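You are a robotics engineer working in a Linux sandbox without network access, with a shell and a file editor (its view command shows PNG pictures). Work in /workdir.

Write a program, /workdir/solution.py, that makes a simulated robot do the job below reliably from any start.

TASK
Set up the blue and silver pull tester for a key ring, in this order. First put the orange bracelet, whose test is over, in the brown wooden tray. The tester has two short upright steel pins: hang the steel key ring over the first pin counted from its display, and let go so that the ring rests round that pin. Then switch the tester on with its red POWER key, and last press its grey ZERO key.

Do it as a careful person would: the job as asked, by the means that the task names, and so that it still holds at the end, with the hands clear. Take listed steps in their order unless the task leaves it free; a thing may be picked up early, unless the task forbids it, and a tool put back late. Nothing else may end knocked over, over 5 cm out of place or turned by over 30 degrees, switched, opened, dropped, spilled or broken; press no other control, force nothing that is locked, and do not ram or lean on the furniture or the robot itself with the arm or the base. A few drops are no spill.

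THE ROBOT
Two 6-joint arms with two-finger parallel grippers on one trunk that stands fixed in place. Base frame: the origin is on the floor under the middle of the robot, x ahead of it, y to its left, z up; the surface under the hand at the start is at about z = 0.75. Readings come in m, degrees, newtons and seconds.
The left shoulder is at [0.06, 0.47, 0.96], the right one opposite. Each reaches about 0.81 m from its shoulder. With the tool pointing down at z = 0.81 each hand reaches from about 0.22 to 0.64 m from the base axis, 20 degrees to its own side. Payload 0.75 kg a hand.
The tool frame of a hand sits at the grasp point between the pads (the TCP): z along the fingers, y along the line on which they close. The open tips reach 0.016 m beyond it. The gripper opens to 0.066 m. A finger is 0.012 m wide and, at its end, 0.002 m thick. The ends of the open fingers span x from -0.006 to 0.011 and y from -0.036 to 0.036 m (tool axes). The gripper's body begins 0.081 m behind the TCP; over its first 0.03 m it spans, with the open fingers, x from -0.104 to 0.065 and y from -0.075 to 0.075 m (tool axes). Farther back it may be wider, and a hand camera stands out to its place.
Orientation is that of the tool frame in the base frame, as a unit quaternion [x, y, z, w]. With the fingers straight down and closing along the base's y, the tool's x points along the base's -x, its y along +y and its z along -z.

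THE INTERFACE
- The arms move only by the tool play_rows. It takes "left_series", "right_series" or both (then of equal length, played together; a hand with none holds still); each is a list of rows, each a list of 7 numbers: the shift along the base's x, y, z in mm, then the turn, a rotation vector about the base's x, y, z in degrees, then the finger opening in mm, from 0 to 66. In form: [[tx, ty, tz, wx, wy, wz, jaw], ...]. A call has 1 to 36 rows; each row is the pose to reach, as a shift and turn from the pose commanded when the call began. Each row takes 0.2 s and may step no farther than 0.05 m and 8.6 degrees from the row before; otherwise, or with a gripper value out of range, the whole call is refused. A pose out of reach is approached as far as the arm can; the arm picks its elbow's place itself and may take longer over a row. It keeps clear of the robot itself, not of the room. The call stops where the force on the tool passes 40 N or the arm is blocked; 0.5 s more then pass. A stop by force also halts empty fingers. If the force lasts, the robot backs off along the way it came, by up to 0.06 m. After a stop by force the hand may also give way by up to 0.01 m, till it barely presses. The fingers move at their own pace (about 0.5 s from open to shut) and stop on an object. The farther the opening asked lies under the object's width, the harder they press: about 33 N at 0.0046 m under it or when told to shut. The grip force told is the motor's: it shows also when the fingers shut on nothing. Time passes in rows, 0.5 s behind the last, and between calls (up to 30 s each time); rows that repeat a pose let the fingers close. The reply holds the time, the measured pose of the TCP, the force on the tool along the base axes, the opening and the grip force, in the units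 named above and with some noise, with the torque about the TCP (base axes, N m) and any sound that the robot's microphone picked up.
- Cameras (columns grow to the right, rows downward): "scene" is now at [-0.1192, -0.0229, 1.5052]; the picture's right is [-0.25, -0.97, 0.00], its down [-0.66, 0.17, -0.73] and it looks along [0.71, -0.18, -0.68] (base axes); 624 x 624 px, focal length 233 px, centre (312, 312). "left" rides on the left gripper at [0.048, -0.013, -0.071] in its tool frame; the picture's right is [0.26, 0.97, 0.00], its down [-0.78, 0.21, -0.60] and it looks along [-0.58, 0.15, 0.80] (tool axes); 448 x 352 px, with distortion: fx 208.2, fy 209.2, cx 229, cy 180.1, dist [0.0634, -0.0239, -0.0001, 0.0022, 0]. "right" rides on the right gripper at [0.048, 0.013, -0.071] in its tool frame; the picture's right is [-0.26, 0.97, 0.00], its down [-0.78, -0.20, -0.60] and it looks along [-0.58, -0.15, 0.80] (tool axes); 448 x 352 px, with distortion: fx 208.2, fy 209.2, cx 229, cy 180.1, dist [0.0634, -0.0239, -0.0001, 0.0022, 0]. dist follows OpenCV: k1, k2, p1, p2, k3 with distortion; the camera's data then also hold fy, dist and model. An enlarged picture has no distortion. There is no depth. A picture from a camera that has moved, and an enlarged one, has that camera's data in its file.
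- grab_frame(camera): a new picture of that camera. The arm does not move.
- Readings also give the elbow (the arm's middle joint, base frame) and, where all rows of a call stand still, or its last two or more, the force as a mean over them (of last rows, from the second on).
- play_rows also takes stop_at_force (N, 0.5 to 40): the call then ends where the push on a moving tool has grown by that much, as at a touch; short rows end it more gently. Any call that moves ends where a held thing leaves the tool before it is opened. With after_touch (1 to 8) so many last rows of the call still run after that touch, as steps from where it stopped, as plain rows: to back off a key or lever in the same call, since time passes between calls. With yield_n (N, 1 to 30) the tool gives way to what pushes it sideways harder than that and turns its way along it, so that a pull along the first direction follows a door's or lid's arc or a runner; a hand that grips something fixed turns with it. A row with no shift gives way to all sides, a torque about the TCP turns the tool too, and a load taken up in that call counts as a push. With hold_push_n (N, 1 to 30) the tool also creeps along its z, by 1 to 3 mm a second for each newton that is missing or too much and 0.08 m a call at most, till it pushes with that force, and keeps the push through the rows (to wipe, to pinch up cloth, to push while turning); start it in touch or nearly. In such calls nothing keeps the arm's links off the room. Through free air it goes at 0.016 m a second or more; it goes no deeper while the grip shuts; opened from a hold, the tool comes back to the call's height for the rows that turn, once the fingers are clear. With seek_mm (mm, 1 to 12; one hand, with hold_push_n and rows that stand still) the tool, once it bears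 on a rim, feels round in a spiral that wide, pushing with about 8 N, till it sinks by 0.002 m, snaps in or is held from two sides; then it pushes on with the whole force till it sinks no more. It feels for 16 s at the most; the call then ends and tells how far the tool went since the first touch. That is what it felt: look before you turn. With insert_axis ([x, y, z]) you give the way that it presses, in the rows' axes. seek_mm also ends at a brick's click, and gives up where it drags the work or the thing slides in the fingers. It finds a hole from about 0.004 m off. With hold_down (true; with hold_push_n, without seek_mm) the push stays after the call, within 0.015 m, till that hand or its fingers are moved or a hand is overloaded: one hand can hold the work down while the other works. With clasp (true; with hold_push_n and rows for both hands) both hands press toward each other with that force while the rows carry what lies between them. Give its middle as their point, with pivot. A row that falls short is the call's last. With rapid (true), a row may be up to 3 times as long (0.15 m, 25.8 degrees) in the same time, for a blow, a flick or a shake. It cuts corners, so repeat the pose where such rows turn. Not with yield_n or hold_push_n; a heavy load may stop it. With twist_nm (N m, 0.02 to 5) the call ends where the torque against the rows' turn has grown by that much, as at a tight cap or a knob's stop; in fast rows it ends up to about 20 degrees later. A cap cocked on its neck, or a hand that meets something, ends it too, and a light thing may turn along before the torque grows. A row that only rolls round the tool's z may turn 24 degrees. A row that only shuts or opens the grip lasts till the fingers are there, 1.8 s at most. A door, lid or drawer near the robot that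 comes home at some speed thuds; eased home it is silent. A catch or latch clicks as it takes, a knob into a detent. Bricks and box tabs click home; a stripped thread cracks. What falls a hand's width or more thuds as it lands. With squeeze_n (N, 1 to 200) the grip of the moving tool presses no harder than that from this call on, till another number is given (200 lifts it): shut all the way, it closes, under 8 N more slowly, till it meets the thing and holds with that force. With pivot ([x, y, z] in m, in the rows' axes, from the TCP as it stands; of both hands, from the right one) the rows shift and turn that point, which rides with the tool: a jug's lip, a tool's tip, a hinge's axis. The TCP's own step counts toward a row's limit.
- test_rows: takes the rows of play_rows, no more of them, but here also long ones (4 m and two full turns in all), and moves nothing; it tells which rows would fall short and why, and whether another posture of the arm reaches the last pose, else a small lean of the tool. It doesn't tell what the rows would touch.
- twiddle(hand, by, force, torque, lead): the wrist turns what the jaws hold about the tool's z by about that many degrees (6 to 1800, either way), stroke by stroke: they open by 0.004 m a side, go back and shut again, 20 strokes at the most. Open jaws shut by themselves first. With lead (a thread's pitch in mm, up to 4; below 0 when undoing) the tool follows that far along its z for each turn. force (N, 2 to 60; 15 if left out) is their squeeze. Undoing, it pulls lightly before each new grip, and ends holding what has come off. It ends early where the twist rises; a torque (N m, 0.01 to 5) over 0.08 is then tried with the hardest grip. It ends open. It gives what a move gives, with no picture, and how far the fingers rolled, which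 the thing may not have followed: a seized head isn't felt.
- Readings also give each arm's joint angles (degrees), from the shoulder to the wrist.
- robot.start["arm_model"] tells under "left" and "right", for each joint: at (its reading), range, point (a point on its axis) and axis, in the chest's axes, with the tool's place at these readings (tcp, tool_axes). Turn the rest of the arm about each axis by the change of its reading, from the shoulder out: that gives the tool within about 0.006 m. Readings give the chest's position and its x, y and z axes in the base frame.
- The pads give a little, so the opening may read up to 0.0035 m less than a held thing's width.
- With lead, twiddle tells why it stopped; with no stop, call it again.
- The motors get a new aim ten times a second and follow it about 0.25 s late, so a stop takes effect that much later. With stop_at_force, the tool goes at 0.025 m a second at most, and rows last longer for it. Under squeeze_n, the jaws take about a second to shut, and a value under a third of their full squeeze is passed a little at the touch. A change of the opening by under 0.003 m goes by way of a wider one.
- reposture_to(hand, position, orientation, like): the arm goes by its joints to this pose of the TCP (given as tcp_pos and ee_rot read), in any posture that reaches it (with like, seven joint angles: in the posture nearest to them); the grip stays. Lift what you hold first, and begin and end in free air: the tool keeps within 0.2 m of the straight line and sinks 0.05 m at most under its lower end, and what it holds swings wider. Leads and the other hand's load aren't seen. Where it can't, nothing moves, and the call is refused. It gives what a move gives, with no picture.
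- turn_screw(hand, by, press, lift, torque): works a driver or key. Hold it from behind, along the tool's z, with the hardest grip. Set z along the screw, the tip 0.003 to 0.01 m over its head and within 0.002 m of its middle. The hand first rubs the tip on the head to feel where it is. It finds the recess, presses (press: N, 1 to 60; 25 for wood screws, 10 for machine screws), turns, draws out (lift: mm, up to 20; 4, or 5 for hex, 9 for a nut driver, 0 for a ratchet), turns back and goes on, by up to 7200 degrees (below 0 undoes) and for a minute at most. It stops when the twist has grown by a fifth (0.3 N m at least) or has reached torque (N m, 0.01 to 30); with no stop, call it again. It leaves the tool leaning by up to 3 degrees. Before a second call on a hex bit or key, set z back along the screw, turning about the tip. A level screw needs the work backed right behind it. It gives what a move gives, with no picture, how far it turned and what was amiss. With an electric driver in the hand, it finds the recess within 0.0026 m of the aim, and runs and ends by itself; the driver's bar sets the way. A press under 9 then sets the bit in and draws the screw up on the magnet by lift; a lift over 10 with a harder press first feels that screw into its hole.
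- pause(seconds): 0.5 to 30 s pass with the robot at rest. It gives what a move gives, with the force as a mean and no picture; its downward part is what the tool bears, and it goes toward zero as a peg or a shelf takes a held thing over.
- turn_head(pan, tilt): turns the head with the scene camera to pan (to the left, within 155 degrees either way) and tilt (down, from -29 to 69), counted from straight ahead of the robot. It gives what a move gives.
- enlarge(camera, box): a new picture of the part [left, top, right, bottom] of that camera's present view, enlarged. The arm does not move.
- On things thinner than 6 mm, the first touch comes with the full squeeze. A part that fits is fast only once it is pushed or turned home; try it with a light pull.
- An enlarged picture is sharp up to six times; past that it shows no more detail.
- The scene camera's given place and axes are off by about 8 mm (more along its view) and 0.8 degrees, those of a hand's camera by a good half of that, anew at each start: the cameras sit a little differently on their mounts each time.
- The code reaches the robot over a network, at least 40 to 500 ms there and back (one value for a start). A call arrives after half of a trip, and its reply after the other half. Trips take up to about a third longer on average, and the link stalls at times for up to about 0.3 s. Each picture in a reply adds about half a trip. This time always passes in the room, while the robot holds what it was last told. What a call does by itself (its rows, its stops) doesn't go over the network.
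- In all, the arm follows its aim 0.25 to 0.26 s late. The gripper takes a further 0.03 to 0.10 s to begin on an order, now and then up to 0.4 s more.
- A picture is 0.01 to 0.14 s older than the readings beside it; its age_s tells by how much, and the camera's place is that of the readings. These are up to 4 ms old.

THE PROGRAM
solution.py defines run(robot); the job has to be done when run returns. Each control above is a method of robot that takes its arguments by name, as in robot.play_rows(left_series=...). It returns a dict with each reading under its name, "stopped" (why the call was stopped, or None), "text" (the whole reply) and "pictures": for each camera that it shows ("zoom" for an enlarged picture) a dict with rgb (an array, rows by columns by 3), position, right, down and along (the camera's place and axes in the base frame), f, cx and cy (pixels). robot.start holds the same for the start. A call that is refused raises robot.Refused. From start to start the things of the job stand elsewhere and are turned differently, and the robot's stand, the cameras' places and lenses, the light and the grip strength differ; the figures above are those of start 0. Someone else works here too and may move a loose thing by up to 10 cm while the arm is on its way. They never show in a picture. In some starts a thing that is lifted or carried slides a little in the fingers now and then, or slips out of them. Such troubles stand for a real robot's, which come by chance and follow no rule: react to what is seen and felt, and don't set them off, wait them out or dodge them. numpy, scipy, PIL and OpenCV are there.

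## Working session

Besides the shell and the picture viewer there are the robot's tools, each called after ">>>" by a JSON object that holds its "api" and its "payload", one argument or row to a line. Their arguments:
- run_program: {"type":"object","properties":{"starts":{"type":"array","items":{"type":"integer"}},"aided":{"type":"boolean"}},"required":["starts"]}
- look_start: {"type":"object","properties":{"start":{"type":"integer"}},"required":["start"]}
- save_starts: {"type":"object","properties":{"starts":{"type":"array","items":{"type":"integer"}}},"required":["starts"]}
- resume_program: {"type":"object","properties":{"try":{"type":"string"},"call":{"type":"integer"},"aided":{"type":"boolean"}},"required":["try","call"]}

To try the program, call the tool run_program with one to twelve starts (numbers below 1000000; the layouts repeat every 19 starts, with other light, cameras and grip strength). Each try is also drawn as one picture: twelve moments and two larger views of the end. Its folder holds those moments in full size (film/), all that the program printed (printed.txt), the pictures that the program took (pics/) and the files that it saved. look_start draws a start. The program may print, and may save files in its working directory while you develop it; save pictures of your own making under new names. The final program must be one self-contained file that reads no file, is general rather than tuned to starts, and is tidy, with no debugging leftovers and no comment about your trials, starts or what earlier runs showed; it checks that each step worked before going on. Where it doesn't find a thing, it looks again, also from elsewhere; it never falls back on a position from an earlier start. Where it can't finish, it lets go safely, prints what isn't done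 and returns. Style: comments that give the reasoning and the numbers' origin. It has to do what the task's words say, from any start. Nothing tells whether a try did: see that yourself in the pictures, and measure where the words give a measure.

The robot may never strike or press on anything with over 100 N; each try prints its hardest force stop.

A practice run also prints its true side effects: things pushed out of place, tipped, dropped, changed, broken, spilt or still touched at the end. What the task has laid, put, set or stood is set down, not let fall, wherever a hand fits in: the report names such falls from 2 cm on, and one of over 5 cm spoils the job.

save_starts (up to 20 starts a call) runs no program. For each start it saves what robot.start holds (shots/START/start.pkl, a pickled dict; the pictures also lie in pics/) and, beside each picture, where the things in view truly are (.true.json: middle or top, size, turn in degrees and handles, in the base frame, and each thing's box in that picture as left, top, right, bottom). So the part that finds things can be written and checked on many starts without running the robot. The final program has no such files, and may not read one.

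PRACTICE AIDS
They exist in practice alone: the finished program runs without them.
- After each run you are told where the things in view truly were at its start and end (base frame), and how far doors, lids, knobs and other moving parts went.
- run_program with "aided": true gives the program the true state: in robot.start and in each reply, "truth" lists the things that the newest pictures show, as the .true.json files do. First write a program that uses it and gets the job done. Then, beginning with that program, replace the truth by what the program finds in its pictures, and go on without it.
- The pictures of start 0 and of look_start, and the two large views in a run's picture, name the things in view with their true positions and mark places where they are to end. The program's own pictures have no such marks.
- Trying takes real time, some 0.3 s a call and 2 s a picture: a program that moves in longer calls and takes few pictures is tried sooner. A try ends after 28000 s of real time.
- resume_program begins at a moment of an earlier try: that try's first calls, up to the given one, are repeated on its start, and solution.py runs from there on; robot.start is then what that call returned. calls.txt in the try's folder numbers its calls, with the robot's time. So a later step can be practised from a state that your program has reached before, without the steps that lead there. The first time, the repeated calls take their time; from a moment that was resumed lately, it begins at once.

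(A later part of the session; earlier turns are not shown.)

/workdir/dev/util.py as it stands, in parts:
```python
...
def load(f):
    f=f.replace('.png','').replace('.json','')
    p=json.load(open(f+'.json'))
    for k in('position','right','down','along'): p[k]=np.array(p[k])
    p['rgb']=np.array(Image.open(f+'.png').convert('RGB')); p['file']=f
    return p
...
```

```bash
cd /workdir && ls && ls src dev runs && cat src/a_core.py
```

```text
dev
mont.py
pics
runs
shots
solution.py
src
start0
summ.py
dev:
base.py
exp1.py
fit.py
hooks.py
kin.py
mounts.pkl
obs.pkl
t1.py
t2.py
t3.py
t4.py
t5.py
t6.py
util.py

runs:
002_start0
003_start0
004_start0
004_start15
004_start4
005_start1
005_start13
005_start17
005_start2
005_start6
005_start8
006_start0

src:
a_core.py
c_arm.py
"""Set up the pull tester: bracelet into the tray, ring over the first pin, POWER, ZERO.

The ring may miss the pin by 5 mm at most, but the head camera is off by up to 20 mm on the
desk and the hands by several millimetres and degrees. So the tester, which is screwed down and
has crisp edges, serves as the common reference: a model of it is fitted to the pictures, which
corrects the head camera and each arm. Each hand camera is calibrated on its own fingertips.

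Lengths are in mm and angles in degrees. Positions are in the base frame with z counted from
the desk. A hand's pose is that of the middle between the ends of its fingers, in the tool's axes.
"""
import cv2
import numpy as np
from scipy import ndimage
from scipy.optimize import least_squares
from scipy.spatial.transform import Rotation

DESK = np.array([0.0, 0.0, 750.0])      # as the job states it; the tester's fit takes up the rest
UP = np.array([0.0, 0.0, 1.0])

# The tester as boxes (x, y and z from, to) with their rough colours, measured in pictures. Its
# origin is on the desk under the first pin, x points away from its user, y toward its display.
WOOD, BLUE = (205, 150, 80), (60, 85, 115)
TESTER_PARTS = {
    "foot": ((-60, 60, -183, 137, 0, 3.7), BLUE),
    "bed": ((-50, 50, -173, 56.5, 3, 17.9), BLUE),
    "deck": ((-50, 50, -173, 56.5, 17.9, 18), (175, 175, 180)),
    "console": ((-50, 50, 56.5, 128.6, 3, 43), BLUE),       # 46 high, but its edges are rounded
    "bezel": ((6, 38, 62, 124, 45.5, 46.2), (45, 45, 45)),
    "display": ((9, 35, 65, 121, 46.2, 46.3), (165, 180, 160)),
    "POWER": ((-32, -16, 97, 121, 46, 50), (190, 50, 50)),
    "ZERO": ((-32, -16, 65, 89, 46, 50), (105, 108, 112)),
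}
DECK_Z, CONSOLE_Z, PIN_TOP, PIN_GAP = 18.0, 46.0, 46.0, 26.0

# The fingers' ends are 10 wide and lie 16 beyond the TCP, 4.5 toward the camera. FINGER is the
# outline of one as the hand camera sees it, with y counted outward from its pad.
TIP = np.array([4.5, 0.0, 16.0])
FINGER = np.array([[13.5, 80, -42], [13.5, 20, -42], [5, 1.5, 0], [5, 0, 0], [-5, 0, 0],
                   [-26, 5.4, -60], [-26, 5.4, -86], [-26, 80, -86]])
# Friction lets each joint trail its command. These are four fifths of the measured trail, so
# that making up for it does not overshoot.
TRAIL = np.array([0.13, 0.9, 0.4, 0.1, 0.25, 0.1])


class Trouble(Exception):
    """A step did not work; the text says what was seen or felt."""


# ---------------------------------------------------------------------------------- geometry

class Pose:
    """A rigid motion: call it on points, multiply it to chain."""

    def __init__(self, axes, at):
        self.axes, self.at = np.asarray(axes, float), np.asarray(at, float)

    def __call__(self, points):
        return np.asarray(points) @ self.axes.T + self.at

    def __mul__(self, other):
        return Pose(self.axes @ other.axes, self(other.at))

    def inverse(self):
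        return Pose(self.axes.T, -self.at @ self.axes)

    def shifted(self, by):
        return Pose(self.axes, self.at + by)

    def at_height(self, z):
        return Pose(self.axes, [*self.at[:2], z])


def turn(vector):
    return Rotation.from_rotvec(vector, degrees=True).as_matrix()


def turn_between(old, new):
    return Rotation.from_matrix(new @ old.T).as_rotvec(degrees=True)


def bearing(vector):
    return np.degrees(np.arctan2(vector[1], vector[0]))


def wrapped(angle):
    return (angle + 180) % 360 - 180


def apart(a, b):
    """Distance as seen from above."""
    return np.linalg.norm((np.asarray(a) - b)[..., :2], axis=-1)


def hand_axes(heading, lean):
    """Fingers that point down and by lean toward heading, close level, with the camera behind."""
    return turn(UP * heading) @ turn([0, 180 - lean, 0])


def grid(half_x, half_y, step):
    """Level points round the origin, as rows (x) by columns (y) by 3."""
    x, y = (np.arange(-int(half / step), int(half / step) + 1) * step for half in (half_x, half_y))
    return np.stack([*np.meshgrid(x, y, indexing="ij"), np.zeros((len(x), len(y)))], -1)


# ---------------------------------------------------------------------------------- pictures

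class View:
    """A picture without distortion, and its camera's pose. What is not seen reads as NaN."""

    def __init__(self, picture, pose=None):
        self.rgb = np.array(picture["rgb"], np.float32)
        self.focal = picture["f"]
        self.centre = np.array([picture["cx"], picture["cy"]]) - 0.5
        axes = Rotation.from_matrix(np.c_[picture["right"], picture["down"], picture["along"]])
        self.pose = pose or Pose(axes.as_matrix(), np.array(picture["position"]) * 1000 - DESK)

    def pixels(self, points):
        local = self.pose.inverse()(points)
        return local[..., :2] / np.maximum(local[..., 2:], 1.0) * self.focal + self.centre

    def rays(self, pixels):
        flat = (pixels - self.centre) / self.focal
        return np.concatenate([flat, np.ones_like(flat[..., :1])], -1) @ self.pose.axes.T

    def read(self, pixels):
        return cv2.remap(self.rgb, np.clip(pixels, -9, 9999).astype(np.float32), None,
                         cv2.INTER_LINEAR, borderValue=(np.nan,) * 3)

    def colours(self, points):
        return self.read(self.pixels(points))


def tints(rgb):
    """log(red / green), log(green / blue) and log(green): brightness leaves the first two alone."""
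    red, green, blue = np.moveaxis(np.log(rgb + 8), -1, 0)
    return red - green, green - blue, green


def best_match(image, template):
    """How well the template fits at best, and how many rows and columns off the middle."""
    scores = cv2.matchTemplate(np.float32(image), np.float32(template), cv2.TM_CCOEFF_NORMED)
    best = np.unravel_index(scores.argmax(), scores.shape)
    return scores[best], np.array(best) - np.array(scores.shape) // 2


class Model:
    """A thing made of coloured boxes that stands on the desk, to be fitted to pictures."""

    def __init__(self, parts):
        boxes = np.array([box for box, _ in parts], float)
        self.low, self.high = boxes[:, 0::2], boxes[:, 1::2]
        self.paint = np.array([colour for _, colour in parts] + [WOOD], float)
        points, tangents = [], []
        for low, high in zip(self.low, self.high):
            for axis in np.nonzero(high - low > 9)[0]:
                for sides in ((0, 0, 0), (0, 0, 1), (0, 1, 0), (0, 1, 1)):
                    corner = np.where(np.roll(sides, axis), high, low)
                    for run in np.arange(2.5, (high - low)[axis] - 2, 2.5):
                        points.append(corner + np.eye(3)[axis] * run)
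                        tangents.append(np.eye(3)[axis])
        self.points, self.tangents = np.array(points), np.array(tangents)

    def cast(self, place, eye, rays):
        """The colour that each ray meets, and after how many of its lengths."""
        eye, rays = place.inverse()(eye), (rays @ place.axes)[..., None, :] + 1e-12
        one, two = (self.low - eye) / rays, (self.high - eye) / rays
        enter, leave = np.minimum(one, two).max(-1), np.maximum(one, two).min(-1)
        enter = np.where((enter <= leave) & (enter > 0), enter, np.inf)
        depth = enter.min(-1)
        return self.paint[np.where(np.isfinite(depth), enter.argmin(-1), -1)], depth

    def match(self, view, place, middle, half, search, step):
        """Slide the model's look round its point middle over the view: (score, level shift)."""
        def contrast(rgb):
            red, yellow, light = tints(np.where(np.isnan(rgb), 100, rgb))
            return np.dstack([2 * red, 2 * yellow, light])

        eye, middle = view.pose.at, place(middle)
        look, _ = self.cast(place, eye, grid(half, half, step) + middle - eye)
        seen = view.colours(grid(half + search, half + search, step) + middle)
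        score, offset = best_match(contrast(seen), contrast(look))
        return score, np.array([*offset, 0]) * step

    def edges(self, view, place, reach):
        """Seek the visible edges within reach pixels: points, normals, pixels found, how many sought."""
        points = place(self.points)
        pixels = view.pixels(points)
        along = view.pixels(place(self.points + self.tangents)) - pixels
        normals = along[:, ::-1] * [-1, 1] / (np.linalg.norm(along, axis=1, keepdims=True) + 1e-9)
        casts = [self.cast(place, view.pose.at, view.rays(pixels + normals * side))
                 for side in (-2, -0.3, 0, 0.3, 2)]
        (far_a, _), (near_a, _), (_, depth), (near_b, _), (far_b, _) = casts
        steps = np.arange(-reach - 1.5, reach + 1.6, 0.5)
        across = view.read(pixels[:, None] + normals[:, None] * steps[:, None])
        # An edge is of use if nothing hides it and it parts two colours, each 2 pixels wide.
        use = ((depth > view.pose.inverse()(points)[:, 2] - 0.5) & np.isfinite(across).all((1, 2))
               & (far_a == near_a).all(1) & (far_b == near_b).all(1) & (near_a != near_b).any(1))
        points, pixels, normals, across = points[use], pixels[use], normals[use], across[use]
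        expected = (near_b - near_a)[use]
        size = np.linalg.norm(expected, axis=1)
        change, steps = across[:, 4:] - across[:, :-4], steps[2:-2]
        right = np.einsum("nkc,nc->nk", change, expected / size[:, None])
        strength = right - 0.7 * np.sqrt(np.maximum((change ** 2).sum(-1) - right ** 2, 0))
        peak = (strength * np.exp(-0.5 * (steps / reach) ** 2))[:, 1:-1].argmax(1) + 1
        before, top, after = (strength[np.arange(len(peak)), peak + k] for k in (-1, 0, 1))
        between = 0.25 * (before - after) / np.minimum(before - 2 * top + after, -1e-6)
        found = pixels + normals * (steps[peak] + np.clip(between, -0.5, 0.5))[:, None]
        clear = top > 0.12 * size
        return points[clear], normals[clear], found[clear], len(points)

    def fit(self, view, arrange, spread, reaches):
        """Find the numbers that lay the model's edges on the picture's: (numbers, share that fit).

        arrange(numbers) gives the camera's pose and the model's place; spread tells how far from
        zero each number is likely to be.
        """
        def misses(numbers):
            view.pose, moved = arrange(numbers)
            return ((view.pixels(moved(local)) - found) * normals).sum(1)

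        def costs(numbers):
            # Errors run alike along an edge, so all points count as 30, each good to 0.4 pixels.
            miss, scale = misses(numbers), reach / 4
            robust = np.sign(miss) * scale * np.sqrt(np.log1p((miss / scale) ** 2))
            return np.r_[robust * np.sqrt(30 / len(miss)) / 0.4, numbers / spread]

        numbers = np.zeros(len(spread))
        for reach in reaches:
            view.pose, place = arrange(numbers)
            points, normals, found, sought = self.edges(view, place, reach)
            if len(points) < 60:
                return numbers, 0.0
            local = place.inverse()(points)
            numbers = least_squares(costs, numbers, method="lm", x_scale=spread, max_nfev=150).x
        return numbers, (np.abs(misses(numbers)) < 1).sum() / sought


TESTER = Model(list(TESTER_PARTS.values()))


def top_of(part):
    x0, x1, y0, y1, _, z1 = TESTER_PARTS[part][0]
    return np.array([(x0 + x1) / 2, (y0 + y1) / 2, z1])
```

```bash
cd /workdir && cat src/c_arm.py && cat dev/exp1.py dev/hooks.py dev/util.py
```

```text
# -------------------------------------------------------------------------------------- arms

class Chain:
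    """An arm's kinematics, from the robot's own model of it."""

    def __init__(self, start, side):
        model = start["arm_model"][side]
        chest = Pose(np.transpose(start["chest axes"]), np.array(start["chest position"]) * 1000 - DESK)
        self.real = np.linalg.norm(model["axis"], axis=1) > 0.5      # one listed joint is a dummy
        self.angles = np.array(model["at"])[self.real]
        self.limits = np.array(model["range"])[self.real].T
        self.points = chest(np.array(model["point"]) * 1000)[self.real]
        self.axes = (np.array(model["axis"]) @ chest.axes.T)[self.real]
        axes = Rotation.from_matrix(np.transpose(model["tool_axes"])).as_matrix()
        self.tip = chest * Pose(axes, np.array(model["tcp"]) * 1000 + axes @ TIP)
        self.shoulder = self.points[1]

    def forward(self, angles):
        """The hand's pose, and its shift and turn for a degree at each joint."""
        link, axes, points = Pose(np.eye(3), np.zeros(3)), [], []
        for axis, point, turned in zip(self.axes, self.points,
                                       turn(self.axes * (angles - self.angles)[:, None])):
            axes.append(link.axes @ axis)
            points.append(link(point))
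            link = link * Pose(turned, point - turned @ point)
        pose = link * self.tip
        return pose, np.c_[np.radians(np.cross(axes, pose.at - points)), axes].T

    def solve(self, goal, angles):
        """The joint angles for a pose, by damped Newton steps from the given ones."""
        for _ in range(25):
            pose, rates = self.forward(angles)
            error = np.r_[goal.at - pose.at, turn_between(pose.axes, goal.axes)]
            if np.abs(error).max() < 0.01:
                break
            step = np.linalg.solve(rates.T @ rates + 0.003 * np.eye(6), rates.T @ error)
            angles = np.clip(angles + step * min(1, 20 / np.abs(step).max()), *self.limits)
        return angles


class Arm:
    """One arm with its gripper and camera. Its poses are true ones, as far as they are known."""

    def __init__(self, robot, side):
        self.robot, self.side = robot, side
        self.chain = Chain(robot.start, side)
        self.take(robot.start)
        self.jaw = 66.0
        self.trail = np.zeros(6)                            # each joint's command minus its reading
        self.error = Pose(np.eye(3), np.zeros(3))           # turn and shift from read to true
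        self.mount = self.read.inverse() * View(robot.start["pictures"][side]).pose
        self.calibrated = False

    def take(self, reply):
        axes = Rotation.from_quat(reply[self.side + "_ee_rot"]).as_matrix()
        self.read = Pose(axes, np.array(reply[self.side + "_tcp_pos"]) * 1000 - DESK + axes @ TIP)
        self.angles = self.chain.solve(self.read, np.array(reply[self.side + "_joint angles"])[self.chain.real])
        self.width = reply[self.side + "_gripper_width"] * 1000
        self.upward_force = reply[self.side + "_force"][2]

    @property
    def pose(self):
        return Pose(self.error.axes @ self.read.axes, self.read.at + self.error.at)

    def outward(self, point):
        """The heading from the shoulder to a point."""
        return bearing(point - self.chain.shoulder)

    def plan(self, goals, step):
        """Rows along straight lines through the goals, with the joint angles and trail after each.

        A joint that changes direction stands still until its command has crossed twice its
        trail, which is 20 mm at the hand for the shoulder. So the rows lead each joint by its trail.
        """
        angles, trail, start = self.angles, self.trail, self.read
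        origin = self.chain.forward(angles + trail)[0]
        plan = []
        for goal in goals:
            end = Pose(self.error.axes.T @ goal.axes, goal.at - self.error.at)
            shift, swing = end.at - start.at, turn_between(start.axes, end.axes)
            # 4.5 degrees of the 8.6 that a row may turn leave room for the lead to change sides.
            count = int(max(np.linalg.norm(shift) / step, np.linalg.norm(swing) / 4.5)) + 1
            for share in np.arange(1, count + 1) / count:
                on_line = Pose(turn(swing * share) @ start.axes, start.at + shift * share)
                angles, earlier = self.chain.solve(on_line, angles), angles
                trail = np.clip(trail + 15 * (angles - earlier), -TRAIL, TRAIL)
                plain, led = self.chain.forward(angles)[0], self.chain.forward(angles + trail)[0]
                row = [*(on_line.at + led.at - plain.at - origin.at),
                       *turn_between(origin.axes, led.axes @ plain.axes.T @ on_line.axes), self.jaw]
                plan.append(([float(number) for number in row], angles, trail))
            start = end
        return plan

    def play(self, rows, **options):
        reply = self.robot.play_rows(**{self.side + "_series": rows}, **options)
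        self.take(reply)
        if reply["stopped"]:
            self.trail = np.zeros(6)
            raise Trouble(reply["stopped"])

    def move(self, *goals, step=25):
        """One go through the goals. A call has 36 rows at most, and the last one lets the arm settle."""
        for goal in goals:
            for _ in range(3):
                plan = self.plan([goal], step)
                row, angles, trail = plan[:35][-1]
                self.play([row for row, _, _ in plan[:35]] + [row])
                self.trail = np.clip(trail + angles - self.angles, -TRAIL, TRAIL)
                if len(plan) <= 35:
                    break

    def settle(self, goal, within, step=25):
        """Move, and correct until the readings are within so many mm of the goal."""
        for _ in range(6):
            self.move(goal, step=step)
            off = np.linalg.norm((self.pose.at - goal.at) * [1, 1, 0.6])
            if off < within and np.linalg.norm(turn_between(self.pose.axes, goal.axes)) < 0.6 * within:
                return
        if off > within + 4:
            raise Trouble(f"the {self.side} hand stays {off:.0f} mm from its aim")

    def touch_down(self, goal, beyond):
        """Sink on to the goal until something bears the hand; whether it did by beyond mm under it.

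        Friction hides a light touch in the force reading, so a touch is known by the hand falling
        behind its steps while the force grows. The arm presses with about 3 N for each mm of that.
        """
        free_force, behind = self.upward_force, 0.0
        for _ in range(40):
            height = self.pose.at[2]
            if height < goal.at[2] - beyond:
                break
            stride = np.clip((height - goal.at[2]) / 2.5, 1.5, 6)
            self.move(goal.at_height(height - stride))
            behind = max(0.0, 0.8 * behind + stride - (height - self.pose.at[2]))
            if behind > 5 or (behind > 1.2 and self.upward_force > free_force + 3.5):
                return True
            if behind < 0.5:
                free_force = self.upward_force
        return False

    def grip(self, jaw):
        self.jaw = float(jaw)
        self.play([[0.0] * 6 + [self.jaw]] * 4)

    def finger_mask(self, view, pose):
        mask = np.zeros(view.rgb.shape[:2], np.uint8)
        for side in (1, -1):
            outline = view.pixels(pose((FINGER + [0, self.width / 2, 0]) * [1, side, 1]))
            cv2.fillPoly(mask, [np.int32(np.round(outline * 16))], 255, cv2.LINE_AA, 4)
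        return mask

    def picture(self, box):
        reply = self.robot.enlarge(camera=self.side, box=list(box))
        return View(reply["pictures"]["zoom"], self.pose * self.mount)

    def look(self, box=(0, 0, 448, 352)):
        """A picture of the hand camera, with the fingers blanked out."""
        view = self.picture(box)
        view.rgb[ndimage.binary_dilation(self.finger_mask(view, self.pose), iterations=2)] = np.nan
        return view

    def find_mount(self):
        """Shift the camera on its mount until both fingertips are drawn where they are seen.

        Its turn on the mount is under half a degree, which the shift takes up near the fingers.
        """
        view, pose = self.picture((100, 45, 356, 246)), self.pose
        tips = pose([[0, self.width / 2, 0], [0, -self.width / 2, 0]])
        seen, mount = np.log(cv2.GaussianBlur(view.rgb[..., 0], (0, 0), 0.7) + 40), self.mount

        def misses(place):
            view.pose = pose * Pose(mount.axes, place)
            return (view.pixels(tips) - found).ravel()

        for reach in (55, 4):       # 55 pixels are 15 mm, three times the stated error
            drawn, found, worst = 255 - self.finger_mask(view, pose), [], 1.0
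            for tip in view.pixels(tips):
                score, offset = best_match(cv2.getRectSubPix(seen, (57 + 2 * reach,) * 2, tuple(tip)),
                                           cv2.getRectSubPix(drawn, (57, 57), tuple(tip)))
                found.append(tip + offset[::-1])
                worst = min(worst, score)
            mount = Pose(mount.axes, least_squares(misses, mount.at).x)
        if worst < 0.85 or np.abs(misses(mount.at)).max() > 3:
            return False
        self.mount = mount
        return True

    def locate(self, tester):
        """Correct the arm's error by how its camera sees the tester: (view, whether that worked)."""
        view, pose = self.look(), self.pose
        # The stated error is some mm and up to 6 degrees; between postures it changes far less.
        spread, reaches = np.repeat([2.5, 0.6], 3), (5, 3, 2)
        if not self.calibrated:
            spread, reaches = np.repeat([20.0, 5.0], 3), (10, 8, 6, 4, 3, 2, 2)
            pose = pose.shifted(-TESTER.match(view, tester, top_of("console"), 58, 52, 1.5)[1])

        def corrected(numbers):
            return Pose(turn(numbers[3:]) @ pose.axes, pose.at + numbers[:3])

        numbers, share = TESTER.fit(view, lambda n: (corrected(n) * self.mount, tester), spread, reaches)
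        worked = share > 0.7 and np.abs(numbers / spread).max() < 3.5
        if worked:
            true = corrected(numbers)
            self.error = Pose(true.axes @ self.read.axes.T, true.at - self.read.at)
        view.pose = self.pose * self.mount
        return view, worked


def run(robot):
    T=robot.truth
    def tr(n): t=T[n]; return np.array(t.get('centre',t.get('top')))*1000-DESK
    tester=Pose(np.eye(3),tr('tester pins')+[0,13,-18])
    L,R=Arm(robot,'left'),Arm(robot,'right')
    R.move(Pose(hand_axes(0,0),[300,-560,300]))
    robot.turn_head(pan=0,tilt=52)
    sc=View(robot.grab_frame(camera='scene')['pictures']['scene'])
    def zoom(P,h=40):
        u=sc.pixels(P); robot.enlarge(camera='scene',box=[int(u[0]-h),int(u[1]-h),int(u[0]+h),int(u[1]+h)])
    L.jaw=50.
    L.move(Pose(hand_axes(-50,-12),tester([-190,60,130])))
    L.find_mount()
    L.jaw=66.
    lean=14
    L.move(Pose(hand_axes(-70,lean),tester([-40,130,110])))
    L.locate(tester);L.calibrated=True;L.locate(tester)
    for x,az,le in ((222,-30,8),(222,-90,8),(222,-130,8),(205,-160,15),(240,-90,8),(240,-50,8)):
        rows=[L.plan([Pose(hand_axes(az,le),[x,30,z])],50)[-1][0] for z in (110,0)]
        o=robot.test_rows(left_series=rows); dbg(x,az,le,{k:v for k,v in o.items() if k not in('truth','text')})
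    ring=tr('large key ring');A=hand_axes(-50,lean)
    L.move(Pose(A,ring+UP*100))
    L.settle(Pose(A,ring+UP*40),3)
    L.locate(tester)
    ring=tr('large key ring');g=Pose(A,ring-A[:,0]*1.5).at_height(1.2)
    L.jaw=46.
    L.settle(g.at_height(12),1)
    L.touch_down(g,6)
    L.look((140,70,320,211))
    L.grip(0)
    L.look((140,70,320,211))
    L.move(g.at_height(30),step=8)
    L.look((140,70,320,211));dbg('ring',T['large key ring'],L.pose.inverse()(tr('large key ring')))
    A=hand_axes(-70,lean);g=Pose(A,tester([0,2,19.2])-A[:,0]*1.5)
    L.move(L.pose.at_height(60))
    L.move(g.shifted([-40,0,40]))
    L.locate(tester)
    L.settle(g.at_height(56),1)
    L.locate(tester)
    L.settle(g.at_height(52),1)
    L.look((140,70,320,211));dbg('ring',T['large key ring'],L.pose.inverse()(tr('large key ring')))
    zoom(tester([0,30,30]))
    L.touch_down(g,5)
    L.look((140,70,320,211))
    L.grip(41)
    L.move(g.at_height(70),step=8)
    L.look((112,0,336,176))
    L.jaw=66.
    L.move(g.at_height(100))
    dbg('ring',T['large key ring'],tester.inverse()(tr('large key ring')))
    for key in('POWER','ZERO'):
        g=Pose(hand_axes(-45,0),tester(top_of(key)))
        L.jaw=66.
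        L.settle(g.shifted(UP*50),3)
        L.locate(tester)
        L.jaw=0.
        L.settle(g.shifted(UP*12),1)
        L.touch_down(g,7)
        L.look()
        L.move(g.shifted(UP*50))
        L.grip(66)
        L.locate(tester)
    L.move(g.shifted([-100,150,200]))
    zoom(tester([0,30,30]))

# ---- dev hooks
import pickle as _pk, time as _tm
np.set_printoptions(suppress=True, precision=1, linewidth=220)
_LOG=open('log.txt','w')
def dbg(*a): print(*a,file=_LOG,flush=True)
class _Rec:
    def __init__(s,robot): s._r=robot; s.start=robot.start; s.Refused=robot.Refused; s.log=[('start',{},robot.start)]; s.truth={}; s._t(robot.start)
    def _t(s,o):
        for t in o.get('truth') or []: s.truth[t['name']]=t
    def __getattr__(s,n):
        def f(**k):
            o=getattr(s._r,n)(**k); s.log.append((n,k,o)); s._t(o)
            if o.get('stopped'): dbg('   STOPPED',len(s.log)-1,o['stopped'])
            for key in o:
                if 'sound' in key or 'heard' in key: dbg('   SOUND',len(s.log)-1,o[key])
            return o
        return f
_R=[None]
def _n(): return len(_R[0].log)-1
def _wrap(cls,name,show):
    f=getattr(cls,name)
    def g(self,*a,**k):
        r=f(self,*a,**k); dbg(_n(),name,*show(self,r,*a,**k)); return r
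    setattr(cls,name,g)
_wrap(Arm,'move',lambda s,r,*g,**k:(s.side[0],g[-1].at,'err',s.pose.at-g[-1].at,turn_between(g[-1].axes,s.pose.axes),'Fz',s.upward_force,'w %.1f'%s.width,'q',s.angles.round().astype(int)))
_wrap(Arm,'grip',lambda s,r,*a,**k:(a,'w %.1f'%s.width,s.pose.at,'Fz',s.upward_force))
_wrap(Arm,'touch_down',lambda s,r,*a,**k:(r,s.pose.at))
_wrap(Arm,'find_mount',lambda s,r:(r,s.mount.at))
_wrap(Arm,'locate',lambda s,r,*a:(r[1],s.error.at,turn_between(np.eye(3),s.error.axes)))
_wrap(Model,'fit',lambda s,r,*a:(r[0],'%.2f'%r[1]))
_run=run
def run(robot):
    _R[0]=rec=_Rec(robot)
    try: _run(rec)
    finally:
        dbg('cpu',_tm.process_time()); _pk.dump(rec.log,open('rec.pkl','wb'))
import json,numpy as np,cv2,pickle,glob
from PIL import Image
def load(f):
    f=f.replace('.png','').replace('.json','')
    p=json.load(open(f+'.json'))
    for k in('position','right','down','along'): p[k]=np.array(p[k])
    p['rgb']=np.array(Image.open(f+'.png').convert('RGB')); p['file']=f
    return p
def back(p,u,v,z):
    d=p['along']+p['right']*(u-p['cx'])/p['f']+p['down']*(v-p['cy'])/p['f']
    return p['position']+d*(z-p['position'][2])/d[2]
def sheet(ims,cols,out='pics/m.png',labels=None):
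    h=max(i.shape[0] for i in ims);w=max(i.shape[1] for i in ims);rows=(len(ims)+cols-1)//cols
    W=np.zeros((h*rows,w*cols,3),np.uint8)
    for i,im in enumerate(ims):
        if im.ndim==2: im=np.dstack([im]*3)
        W[h*(i//cols):h*(i//cols)+im.shape[0],w*(i%cols):w*(i%cols)+im.shape[1]]=im
        if labels: cv2.putText(W,str(labels[i]),(w*(i%cols)+2,h*(i//cols)+12),0,0.4,(0,255,0),1)
    Image.fromarray(W).save(out)
def tagged(tag,runs='runs/005_*'):
    for d in sorted(glob.glob(runs)):
        fs=sorted(glob.glob(d+'/pics/*zoom.png'))
        for f,(t,o,T) in zip(fs,pickle.load(open(d+'/tags.pkl','rb'))):
            if t in tag.split(): yield d.split('start')[1],load(f),o,T
```

```bash
cd /workdir && cat runs/006_start0/log.txt | cut -c1-260; ls runs/006_start0 runs/006_start0/pics
```

```text
1 move r [ 300. -560.  300.] err [-0.3 -0.1  1.7] [1.3 0.6 0.1] Fz -9.2 w 66.0 q [-21 -18 107   1  92 -21]
4 move l [285.  53. 130.] err [-3.   8.7 -0.7] [0.3 1.2 0.2] Fz -0.8 w 50.0 q [60 36 68  3 88 10]
5 find_mount True [ 48.2  -9.4 -86.9]
6 move l [435. 123. 110.] err [ 4.6 -5.9 -7.4] [-0.7  1.  -0.3] Fz -0.4 w 66.0 q [ 40  31  84  10  54 -36]
7 fit [ 3.2  3.   3.3 -1.1  4.   0.8] 0.91
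7 locate True [1.7 4.5 3.3] [-1.1  4.   0.8]
8 fit [-0.1  0.  -0.   0.  -0.1 -0. ] 0.93
8 locate True [1.6 4.5 3.3] [-1.   3.9  0.8]
222 -30 8 {'stopped': None, 'left hand would fall short': "row 2 (row 2: the arm would meet the robot's body; short by 0.052 m and 0.0 degrees; no clear posture reaches the last pose from here; it does with the tool turned by [-7.0, 29.0, -3.0] degrees about t
222 -90 8 {'stopped': None, 'left hand would fall short': "row 2 (row 2: the arm would meet the robot's body; short by 0.066 m and 0.0 degrees; no clear posture reaches the last pose from here; it does with the tool turned by [1.0, 30.0, -4.0] degrees about th
222 -130 8 {'stopped': None, 'left hand would fall short': "row 2 (row 2: the arm would meet the robot's body; short by 0.052 m and 0.0 degrees; no clear posture reaches the last pose from here; it does with the tool turned by [-1.0, 15.0, -1.0] degrees about 
205 -160 15 {'stopped': None, 'left hand would fall short': "row 2 (row 2: the arm would meet the robot's body; short by 0.04 m and 0.0 degrees; no clear posture reaches the last pose from here; it does with the tool turned by [14.0, 5.0, -3.0] degrees about t
240 -90 8 {'stopped': None, 'left hand would fall short': "row 2 (row 2: the arm would meet the robot's body; short by 0.018 m and 0.0 degrees; no clear posture reaches the last pose from here; it does with the tool turned by [0.0, 15.0, -2.0] degrees about th
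240 -50 8 {'stopped': None, 'left hand would fall short': "row 2 (row 2: the arm would meet the robot's body; short by 0.04 m and 0.0 degrees; no clear posture reaches the last pose from here; it does with the tool turned by [-9.0, 12.0, -3.0] degrees about th
15 move l [367.  13. 102.] err [ 1.6  4.1 -4.2] [ 0.9  0.  -0. ] Fz -0.2 w 66.0 q [58 36 77 -8 53 11]
16 move l [367.  13.  42.] err [-0.2  1.9 -1.7] [ 0.6 -0.1 -0.3] Fz 4.9 w 66.0 q [59 41 79 -8 45 12]
17 fit [-0.5  5.5  0.9  1.2 -0.   0.9] 0.83
17 locate True [ 1.1 10.   4.2] [0.2 3.9 1.7]
18 move l [367.9  11.9  12. ] err [-0.4  0.2 -1.8] [-0.1  0.   0. ] Fz 4.8 w 45.9 q [59 45 79 -7 40 11]
19 move l [367.9  11.9  12. ] err [ 0.   0.5 -1.6] [ 0.1 -0.2 -0.1] Fz -4.1 w 45.9 q [59 45 79 -8 40 11]
20 move l [367.9  11.9  12. ] err [ 0.  -1.2  0.1] [-0.   0.1  0. ] Fz -4.2 w 45.9 q [59 45 78 -7 41 11]
21 move l [367.9  11.9  12. ] err [ 0.6 -1.7  0.9] [-0.2 -0.  -0.1] Fz -4.2 w 45.9 q [59 45 78 -7 41 11]
22 move l [367.9  11.9  12. ] err [ 0.2  0.1 -0.6] [-0.   0.   0.3] Fz -6.3 w 45.9 q [59 45 79 -7 41 12]
23 move l [367.9  11.9   7.3] err [-0.3  1.1  1.1] [-0.2 -0.1  0.1] Fz 6.0 w 45.9 q [58 45 79 -7 40 12]
24 move l [367.9  11.9   5.5] err [-1.   1.9 -0. ] [0.1 0.1 0. ] Fz 6.7 w 45.9 q [58 45 79 -7 40 11]
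25 move l [367.9  11.9   3.8] err [-0.8  1.   1.7] [ 0.1 -0.1 -0.2] Fz 10.7 w 45.9 q [59 45 79 -8 40 11]
25 touch_down True [367.1  12.9   5.5]
27 grip (0,) w 29.6 [364.9   9.9   5.3] Fz 8.7
29 move l [367.9  11.9  30. ] err [  2.2   3.2 -11.4] [ 1.   0.4 -0. ] Fz -8.8 w 29.6 q [58 44 78 -7 43 11]
ring {'name': 'large key ring', 'centre': [0.37, 0.016, 0.766], 'size': [0.033, 0.033, 0.004], 'yaw': 180.0, 'tilt': 1, 'foot_top_z': [0.763, 0.768]} [1.3 0.5 2.4]
31 move l [370.1  15.1  60. ] err [ 2.5 -3.1  2.3] [-0.2 -0.2 -0.1] Fz -8.6 w 29.6 q [58 40 76 -6 49  9]
32 move l [435.5  -6.4  59.6] err [ 3.3 -2.5  9.7] [-1.2  0.5  0.5] Fz 1.1 w 29.6 q [ 51  51  54   4  59 -22]
33 fit [ 1.2  1.2 -1.9 -0.4 -0.4 -1. ] 0.72
33 locate True [ 2.3 11.2  2.3] [-0.2  3.5  0.7]
34 move l [475.5  -6.4  56. ] err [ 2.6 -0.5  2.8] [-0.3  0.1 -0.2] Fz 0.5 w 29.6 q [ 49  61  37   3  67 -23]
35 move l [475.5  -6.4  56. ] err [ 3.5 -0.3  2.9] [-0.1 -0.2 -0.2] Fz -1.8 w 29.6 q [ 49  61  36   3  67 -23]
36 move l [475.5  -6.4  56. ] err [-0.7  0.6 -4.8] [0.3 0.4 0.2] Fz -1.5 w 29.6 q [ 49  61  38   3  67 -23]
   STOPPED 37 stopped in row 2 (left hand): the force on the tool passed its limit at 40 N (the readings are from after the stop); the commanded pose is now the measured one
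cpu 1.112822727
runs/006_start0:
calls.txt
film
film.png
log.txt
pics
printed.txt
rec.pkl
solution.py

runs/006_start0/pics:
000_left.json
000_left.png
000_right.json
000_right.png
000_scene.json
000_scene.png
004_scene.json
004_scene.png
006_zoom.json
006_zoom.png
009_zoom.json
009_zoom.png
010_zoom.json
010_zoom.png
020_zoom.json
020_zoom.png
030_zoom.json
030_zoom.png
033_zoom.json
033_zoom.png
035_zoom.json
035_zoom.png
039_zoom.json
039_zoom.png
```

```bash
cd /workdir && cat runs/006_start0/log.txt | grep -E "^2[0-9][0-9] " ; cat runs/006_start0/printed.txt; python3 -c "
import pickle,numpy as np
np.set_printoptions(suppress=True,precision=2,linewidth=200)
L=pickle.load(open('runs/006_start0/rec.pkl','rb'))
for i in range(31,38):
    n,k,o=L[i]
    if n!='play_rows': continue
    print(i,np.array(k['left_series'])[[0,-1]]); print('   ',o['left_tcp_pos'],o['left_force'],o['left_wrist_torque'],o['left_joint angles'],o['time_s'])
print(L[37][2]['text'])
print(L[37][2].keys())
"
```

```text
222 -30 8 {'stopped': None, 'left hand would fall short': "row 2 (row 2: the arm would meet the robot's body; short by 0.052 m and 0.0 degrees; no clear posture reaches the last pose from here; it does with the tool turned by [-7.0, 29.0, -3.0] degrees about the base axes)", 'pictures': {}}
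222 -90 8 {'stopped': None, 'left hand would fall short': "row 2 (row 2: the arm would meet the robot's body; short by 0.066 m and 0.0 degrees; no clear posture reaches the last pose from here; it does with the tool turned by [1.0, 30.0, -4.0] degrees about the base axes)", 'pictures': {}}
222 -130 8 {'stopped': None, 'left hand would fall short': "row 2 (row 2: the arm would meet the robot's body; short by 0.052 m and 0.0 degrees; no clear posture reaches the last pose from here; it does with the tool turned by [-1.0, 15.0, -1.0] degrees about the base axes)", 'pictures': {}}
205 -160 15 {'stopped': None, 'left hand would fall short': "row 2 (row 2: the arm would meet the robot's body; short by 0.04 m and 0.0 degrees; no clear posture reaches the last pose from here; it does with the tool turned by [14.0, 5.0, -3.0] degrees about the base axes)", 'pictures': {}}
240 -90 8 {'stopped': None, 'left hand would fall short': "row 2 (row 2: the arm would meet the robot's body; short by 0.018 m and 0.0 degrees; no clear posture reaches the last pose from here; it does with the tool turned by [0.0, 15.0, -2.0] degrees about the base axes)", 'pictures': {}}
240 -50 8 {'stopped': None, 'left hand would fall short': "row 2 (row 2: the arm would meet the robot's body; short by 0.04 m and 0.0 degrees; no clear posture reaches the last pose from here; it does with the tool turned by [-9.0, 12.0, -3.0] degrees about the base axes)", 'pictures': {}}
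Traceback (most recent call last):
  File "solution.py", line 553, in run
    try: _run(rec)
         ~~~~^^^^^
  File "solution.py", line 492, in run
    L.settle(g.at_height(56),1)
    ~~~~~~~~^^^^^^^^^^^^^^^^^^^
  File "solution.py", line 360, in settle
    self.move(goal, step=step)
    ~~~~~~~~~^^^^^^^^^^^^^^^^^
  File "solution.py", line 542, in g
    r=f(self,*a,**k); dbg(_n(),name,*show(self,r,*a,**k)); return r
  File "solution.py", line 352, in move
    self.play([row for row, _, _ in plan[:35]] + [row])
    ~~~~~~~~~^^^^^^^^^^^^^^^^^^^^^^^^^^^^^^^^^^^^^^^^^^
  File "solution.py", line 344, in play
    raise Trouble(reply["stopped"])
<run_path>.Trouble: stopped in row 2 (left hand): the force on the tool passed its limit at 40 N (the readings are from after the stop); the commanded pose is now the measured one
31 [[ 1.62 -2.54 24.02 -0.36 -0.29 -0.18  0.  ]
 [ 1.4  -2.2  44.76 -0.36 -0.29 -0.18  0.  ]]
    [0.3707, 0.0015, 0.8247] [-1.5, 2.5, -8.6] [-0.28, -0.24, -0.04] [58.2, 40.5, 0.0, 75.7, -6.6, 48.5, 9.7] 33.9
32 [[ 13.71  -0.75 -14.28   1.37   0.75  -3.84   0.  ]
 [ 63.77 -15.28 -16.98   1.69   0.64 -19.75   0.  ]]
    [0.4369, -0.0189, 0.8317] [-19.2, 22.7, 1.1] [-0.2, -0.28, 0.03] [51.4, 51.4, 0.0, 53.6, 3.6, 58.8, -21.7] 35.8
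34 [[21.19  0.76 -1.54  0.58 -0.28  0.35  0.  ]
 [38.77  1.61 -7.39  1.37 -0.34  0.66  0.  ]]
    [0.475, -0.0185, 0.8231] [-24.1, 26.5, 0.5] [-0.31, -0.19, 0.1] [48.8, 60.7, 0.0, 36.8, 2.9, 67.2, -23.2] 37.5
35 [[-0.31 -2.17 12.   -0.71 -0.93  0.2   0.  ]
 [-0.31 -2.17 12.   -0.71 -0.93  0.2   0.  ]]
    [0.4758, -0.0184, 0.8232] [0.3, -0.6, -1.8] [-0.09, -0.06, -0.01] [48.8, 60.9, 0.0, 36.4, 2.7, 67.4, -23.2] 38.7
36 [[-3.96 -0.04 -2.94 -0.05  0.37  0.26  0.  ]
 [-3.96 -0.04 -2.94 -0.05  0.37  0.26  0.  ]]
    [0.4718, -0.0176, 0.8155] [20.7, -22.7, -1.5] [0.22, 0.28, -0.02] [49.1, 61.0, 0.0, 37.6, 2.6, 66.8, -22.6] 39.8
37 [[ 1.07 -0.12  4.77 -0.2  -0.51 -0.22  0.  ]
 [ 1.07 -0.12  4.77 -0.2  -0.51 -0.22  0.  ]]
    [0.4709, -0.0161, 0.8108] [2.7, -4.5, 0.5] [0.05, -0.06, 0.02] [49.1, 60.7, 0.0, 39.2, 2.6, 65.5, -22.6] 41.1
time_s: 41.1
left_tcp_pos: [0.4709, -0.0161, 0.8108]
left_ee_rot: [0.575, 0.808, -0.05, 0.119]
left_force: [2.7, -4.5, 0.5]
left_wrist_torque: [0.05, -0.06, 0.02]
left_gripper_width: 0.0296
left_grasp_force: 32.5
left_joint angles: [49.1, 60.7, 0.0, 39.2, 2.6, 65.5, -22.6]
left_elbow: [0.25, 0.25, 1.0549]
right_tcp_pos: [0.3058, -0.5612, 1.0689]
right_ee_rot: [-0.001, 1.0, 0.011, -0.004]
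right_force: [-1.4, 1.5, -3.0]
right_wrist_torque: [-0.19, -0.35, -0.04]
right_gripper_width: 0.066
right_grasp_force: 0.1
right_joint angles: [-21.1, -17.7, 0.0, 106.8, 1.0, 91.9, -21.2]
right_elbow: [0.0279, -0.4579, 1.264]
left joints allow a turn about the tool's z of: [150.0, -190.0]
chest position: [-0.0001, -0.0001, 0.96]
chest axes: [[1.0, 0.0, 0.0], [0.0, 1.0, 0.0], [0.0, 0.0, 1.0]]
head pan, tilt: [0.0, 52.1]
stops so far: 1, the hardest at 40 N
stopped in row 2 (left hand): the force on the tool passed its limit at 40 N (the readings are from after the stop); the commanded pose is now the measured one
dict_keys(['stopped', 'text', 'time_s', 'left_tcp_pos', 'left_ee_rot', 'left_force', 'left_wrist_torque', 'left_gripper_width', 'left_grasp_force', 'left_joint angles', 'left_elbow', 'right_tcp_pos', 'right_ee_rot', 'right_force', 'right_wrist_torque', 'right_gripper_width', 'right_grasp_force', 'right_joint angles', 'right_elbow', "left joints allow a turn about the tool's z of", 'chest position', 'chest axes', 'head pan, tilt', 'stops so far', 'stopped in row 2 (left hand)', 'truth', 'pictures'])
```

```bash
cd /workdir && cat mont.py; python3 mont.py 3 1 runs/006_start0/pics/0{09,20,30,33,35,39}_zoom.png
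```

```text
import sys,glob
from PIL import Image, ImageDraw
def mont(files,out,cols=3,scale=1.0):
    ims=[Image.open(f).convert('RGB') for f in files]
    w=int(max(i.width for i in ims)*scale);h=int(max(i.height for i in ims)*scale)
    rows=(len(ims)+cols-1)//cols
    W=Image.new('RGB',(w*cols,h*rows))
    d=ImageDraw.Draw(W)
    for i,im in enumerate(ims):
        if scale!=1: im=im.resize((int(im.width*scale),int(im.height*scale)),Image.LANCZOS)
        W.paste(im,(w*(i%cols),h*(i//cols)))
        p=files[i].split('/')
        d.text((w*(i%cols)+2,h*(i//cols)+2),(p[1] if len(p)>2 else '')+' '+p[-1],fill=(0,255,0))
    W.save(out)
if __name__=='__main__':
    mont(sys.argv[3:],'pics/m.png',int(sys.argv[1]),float(sys.argv[2]))
```

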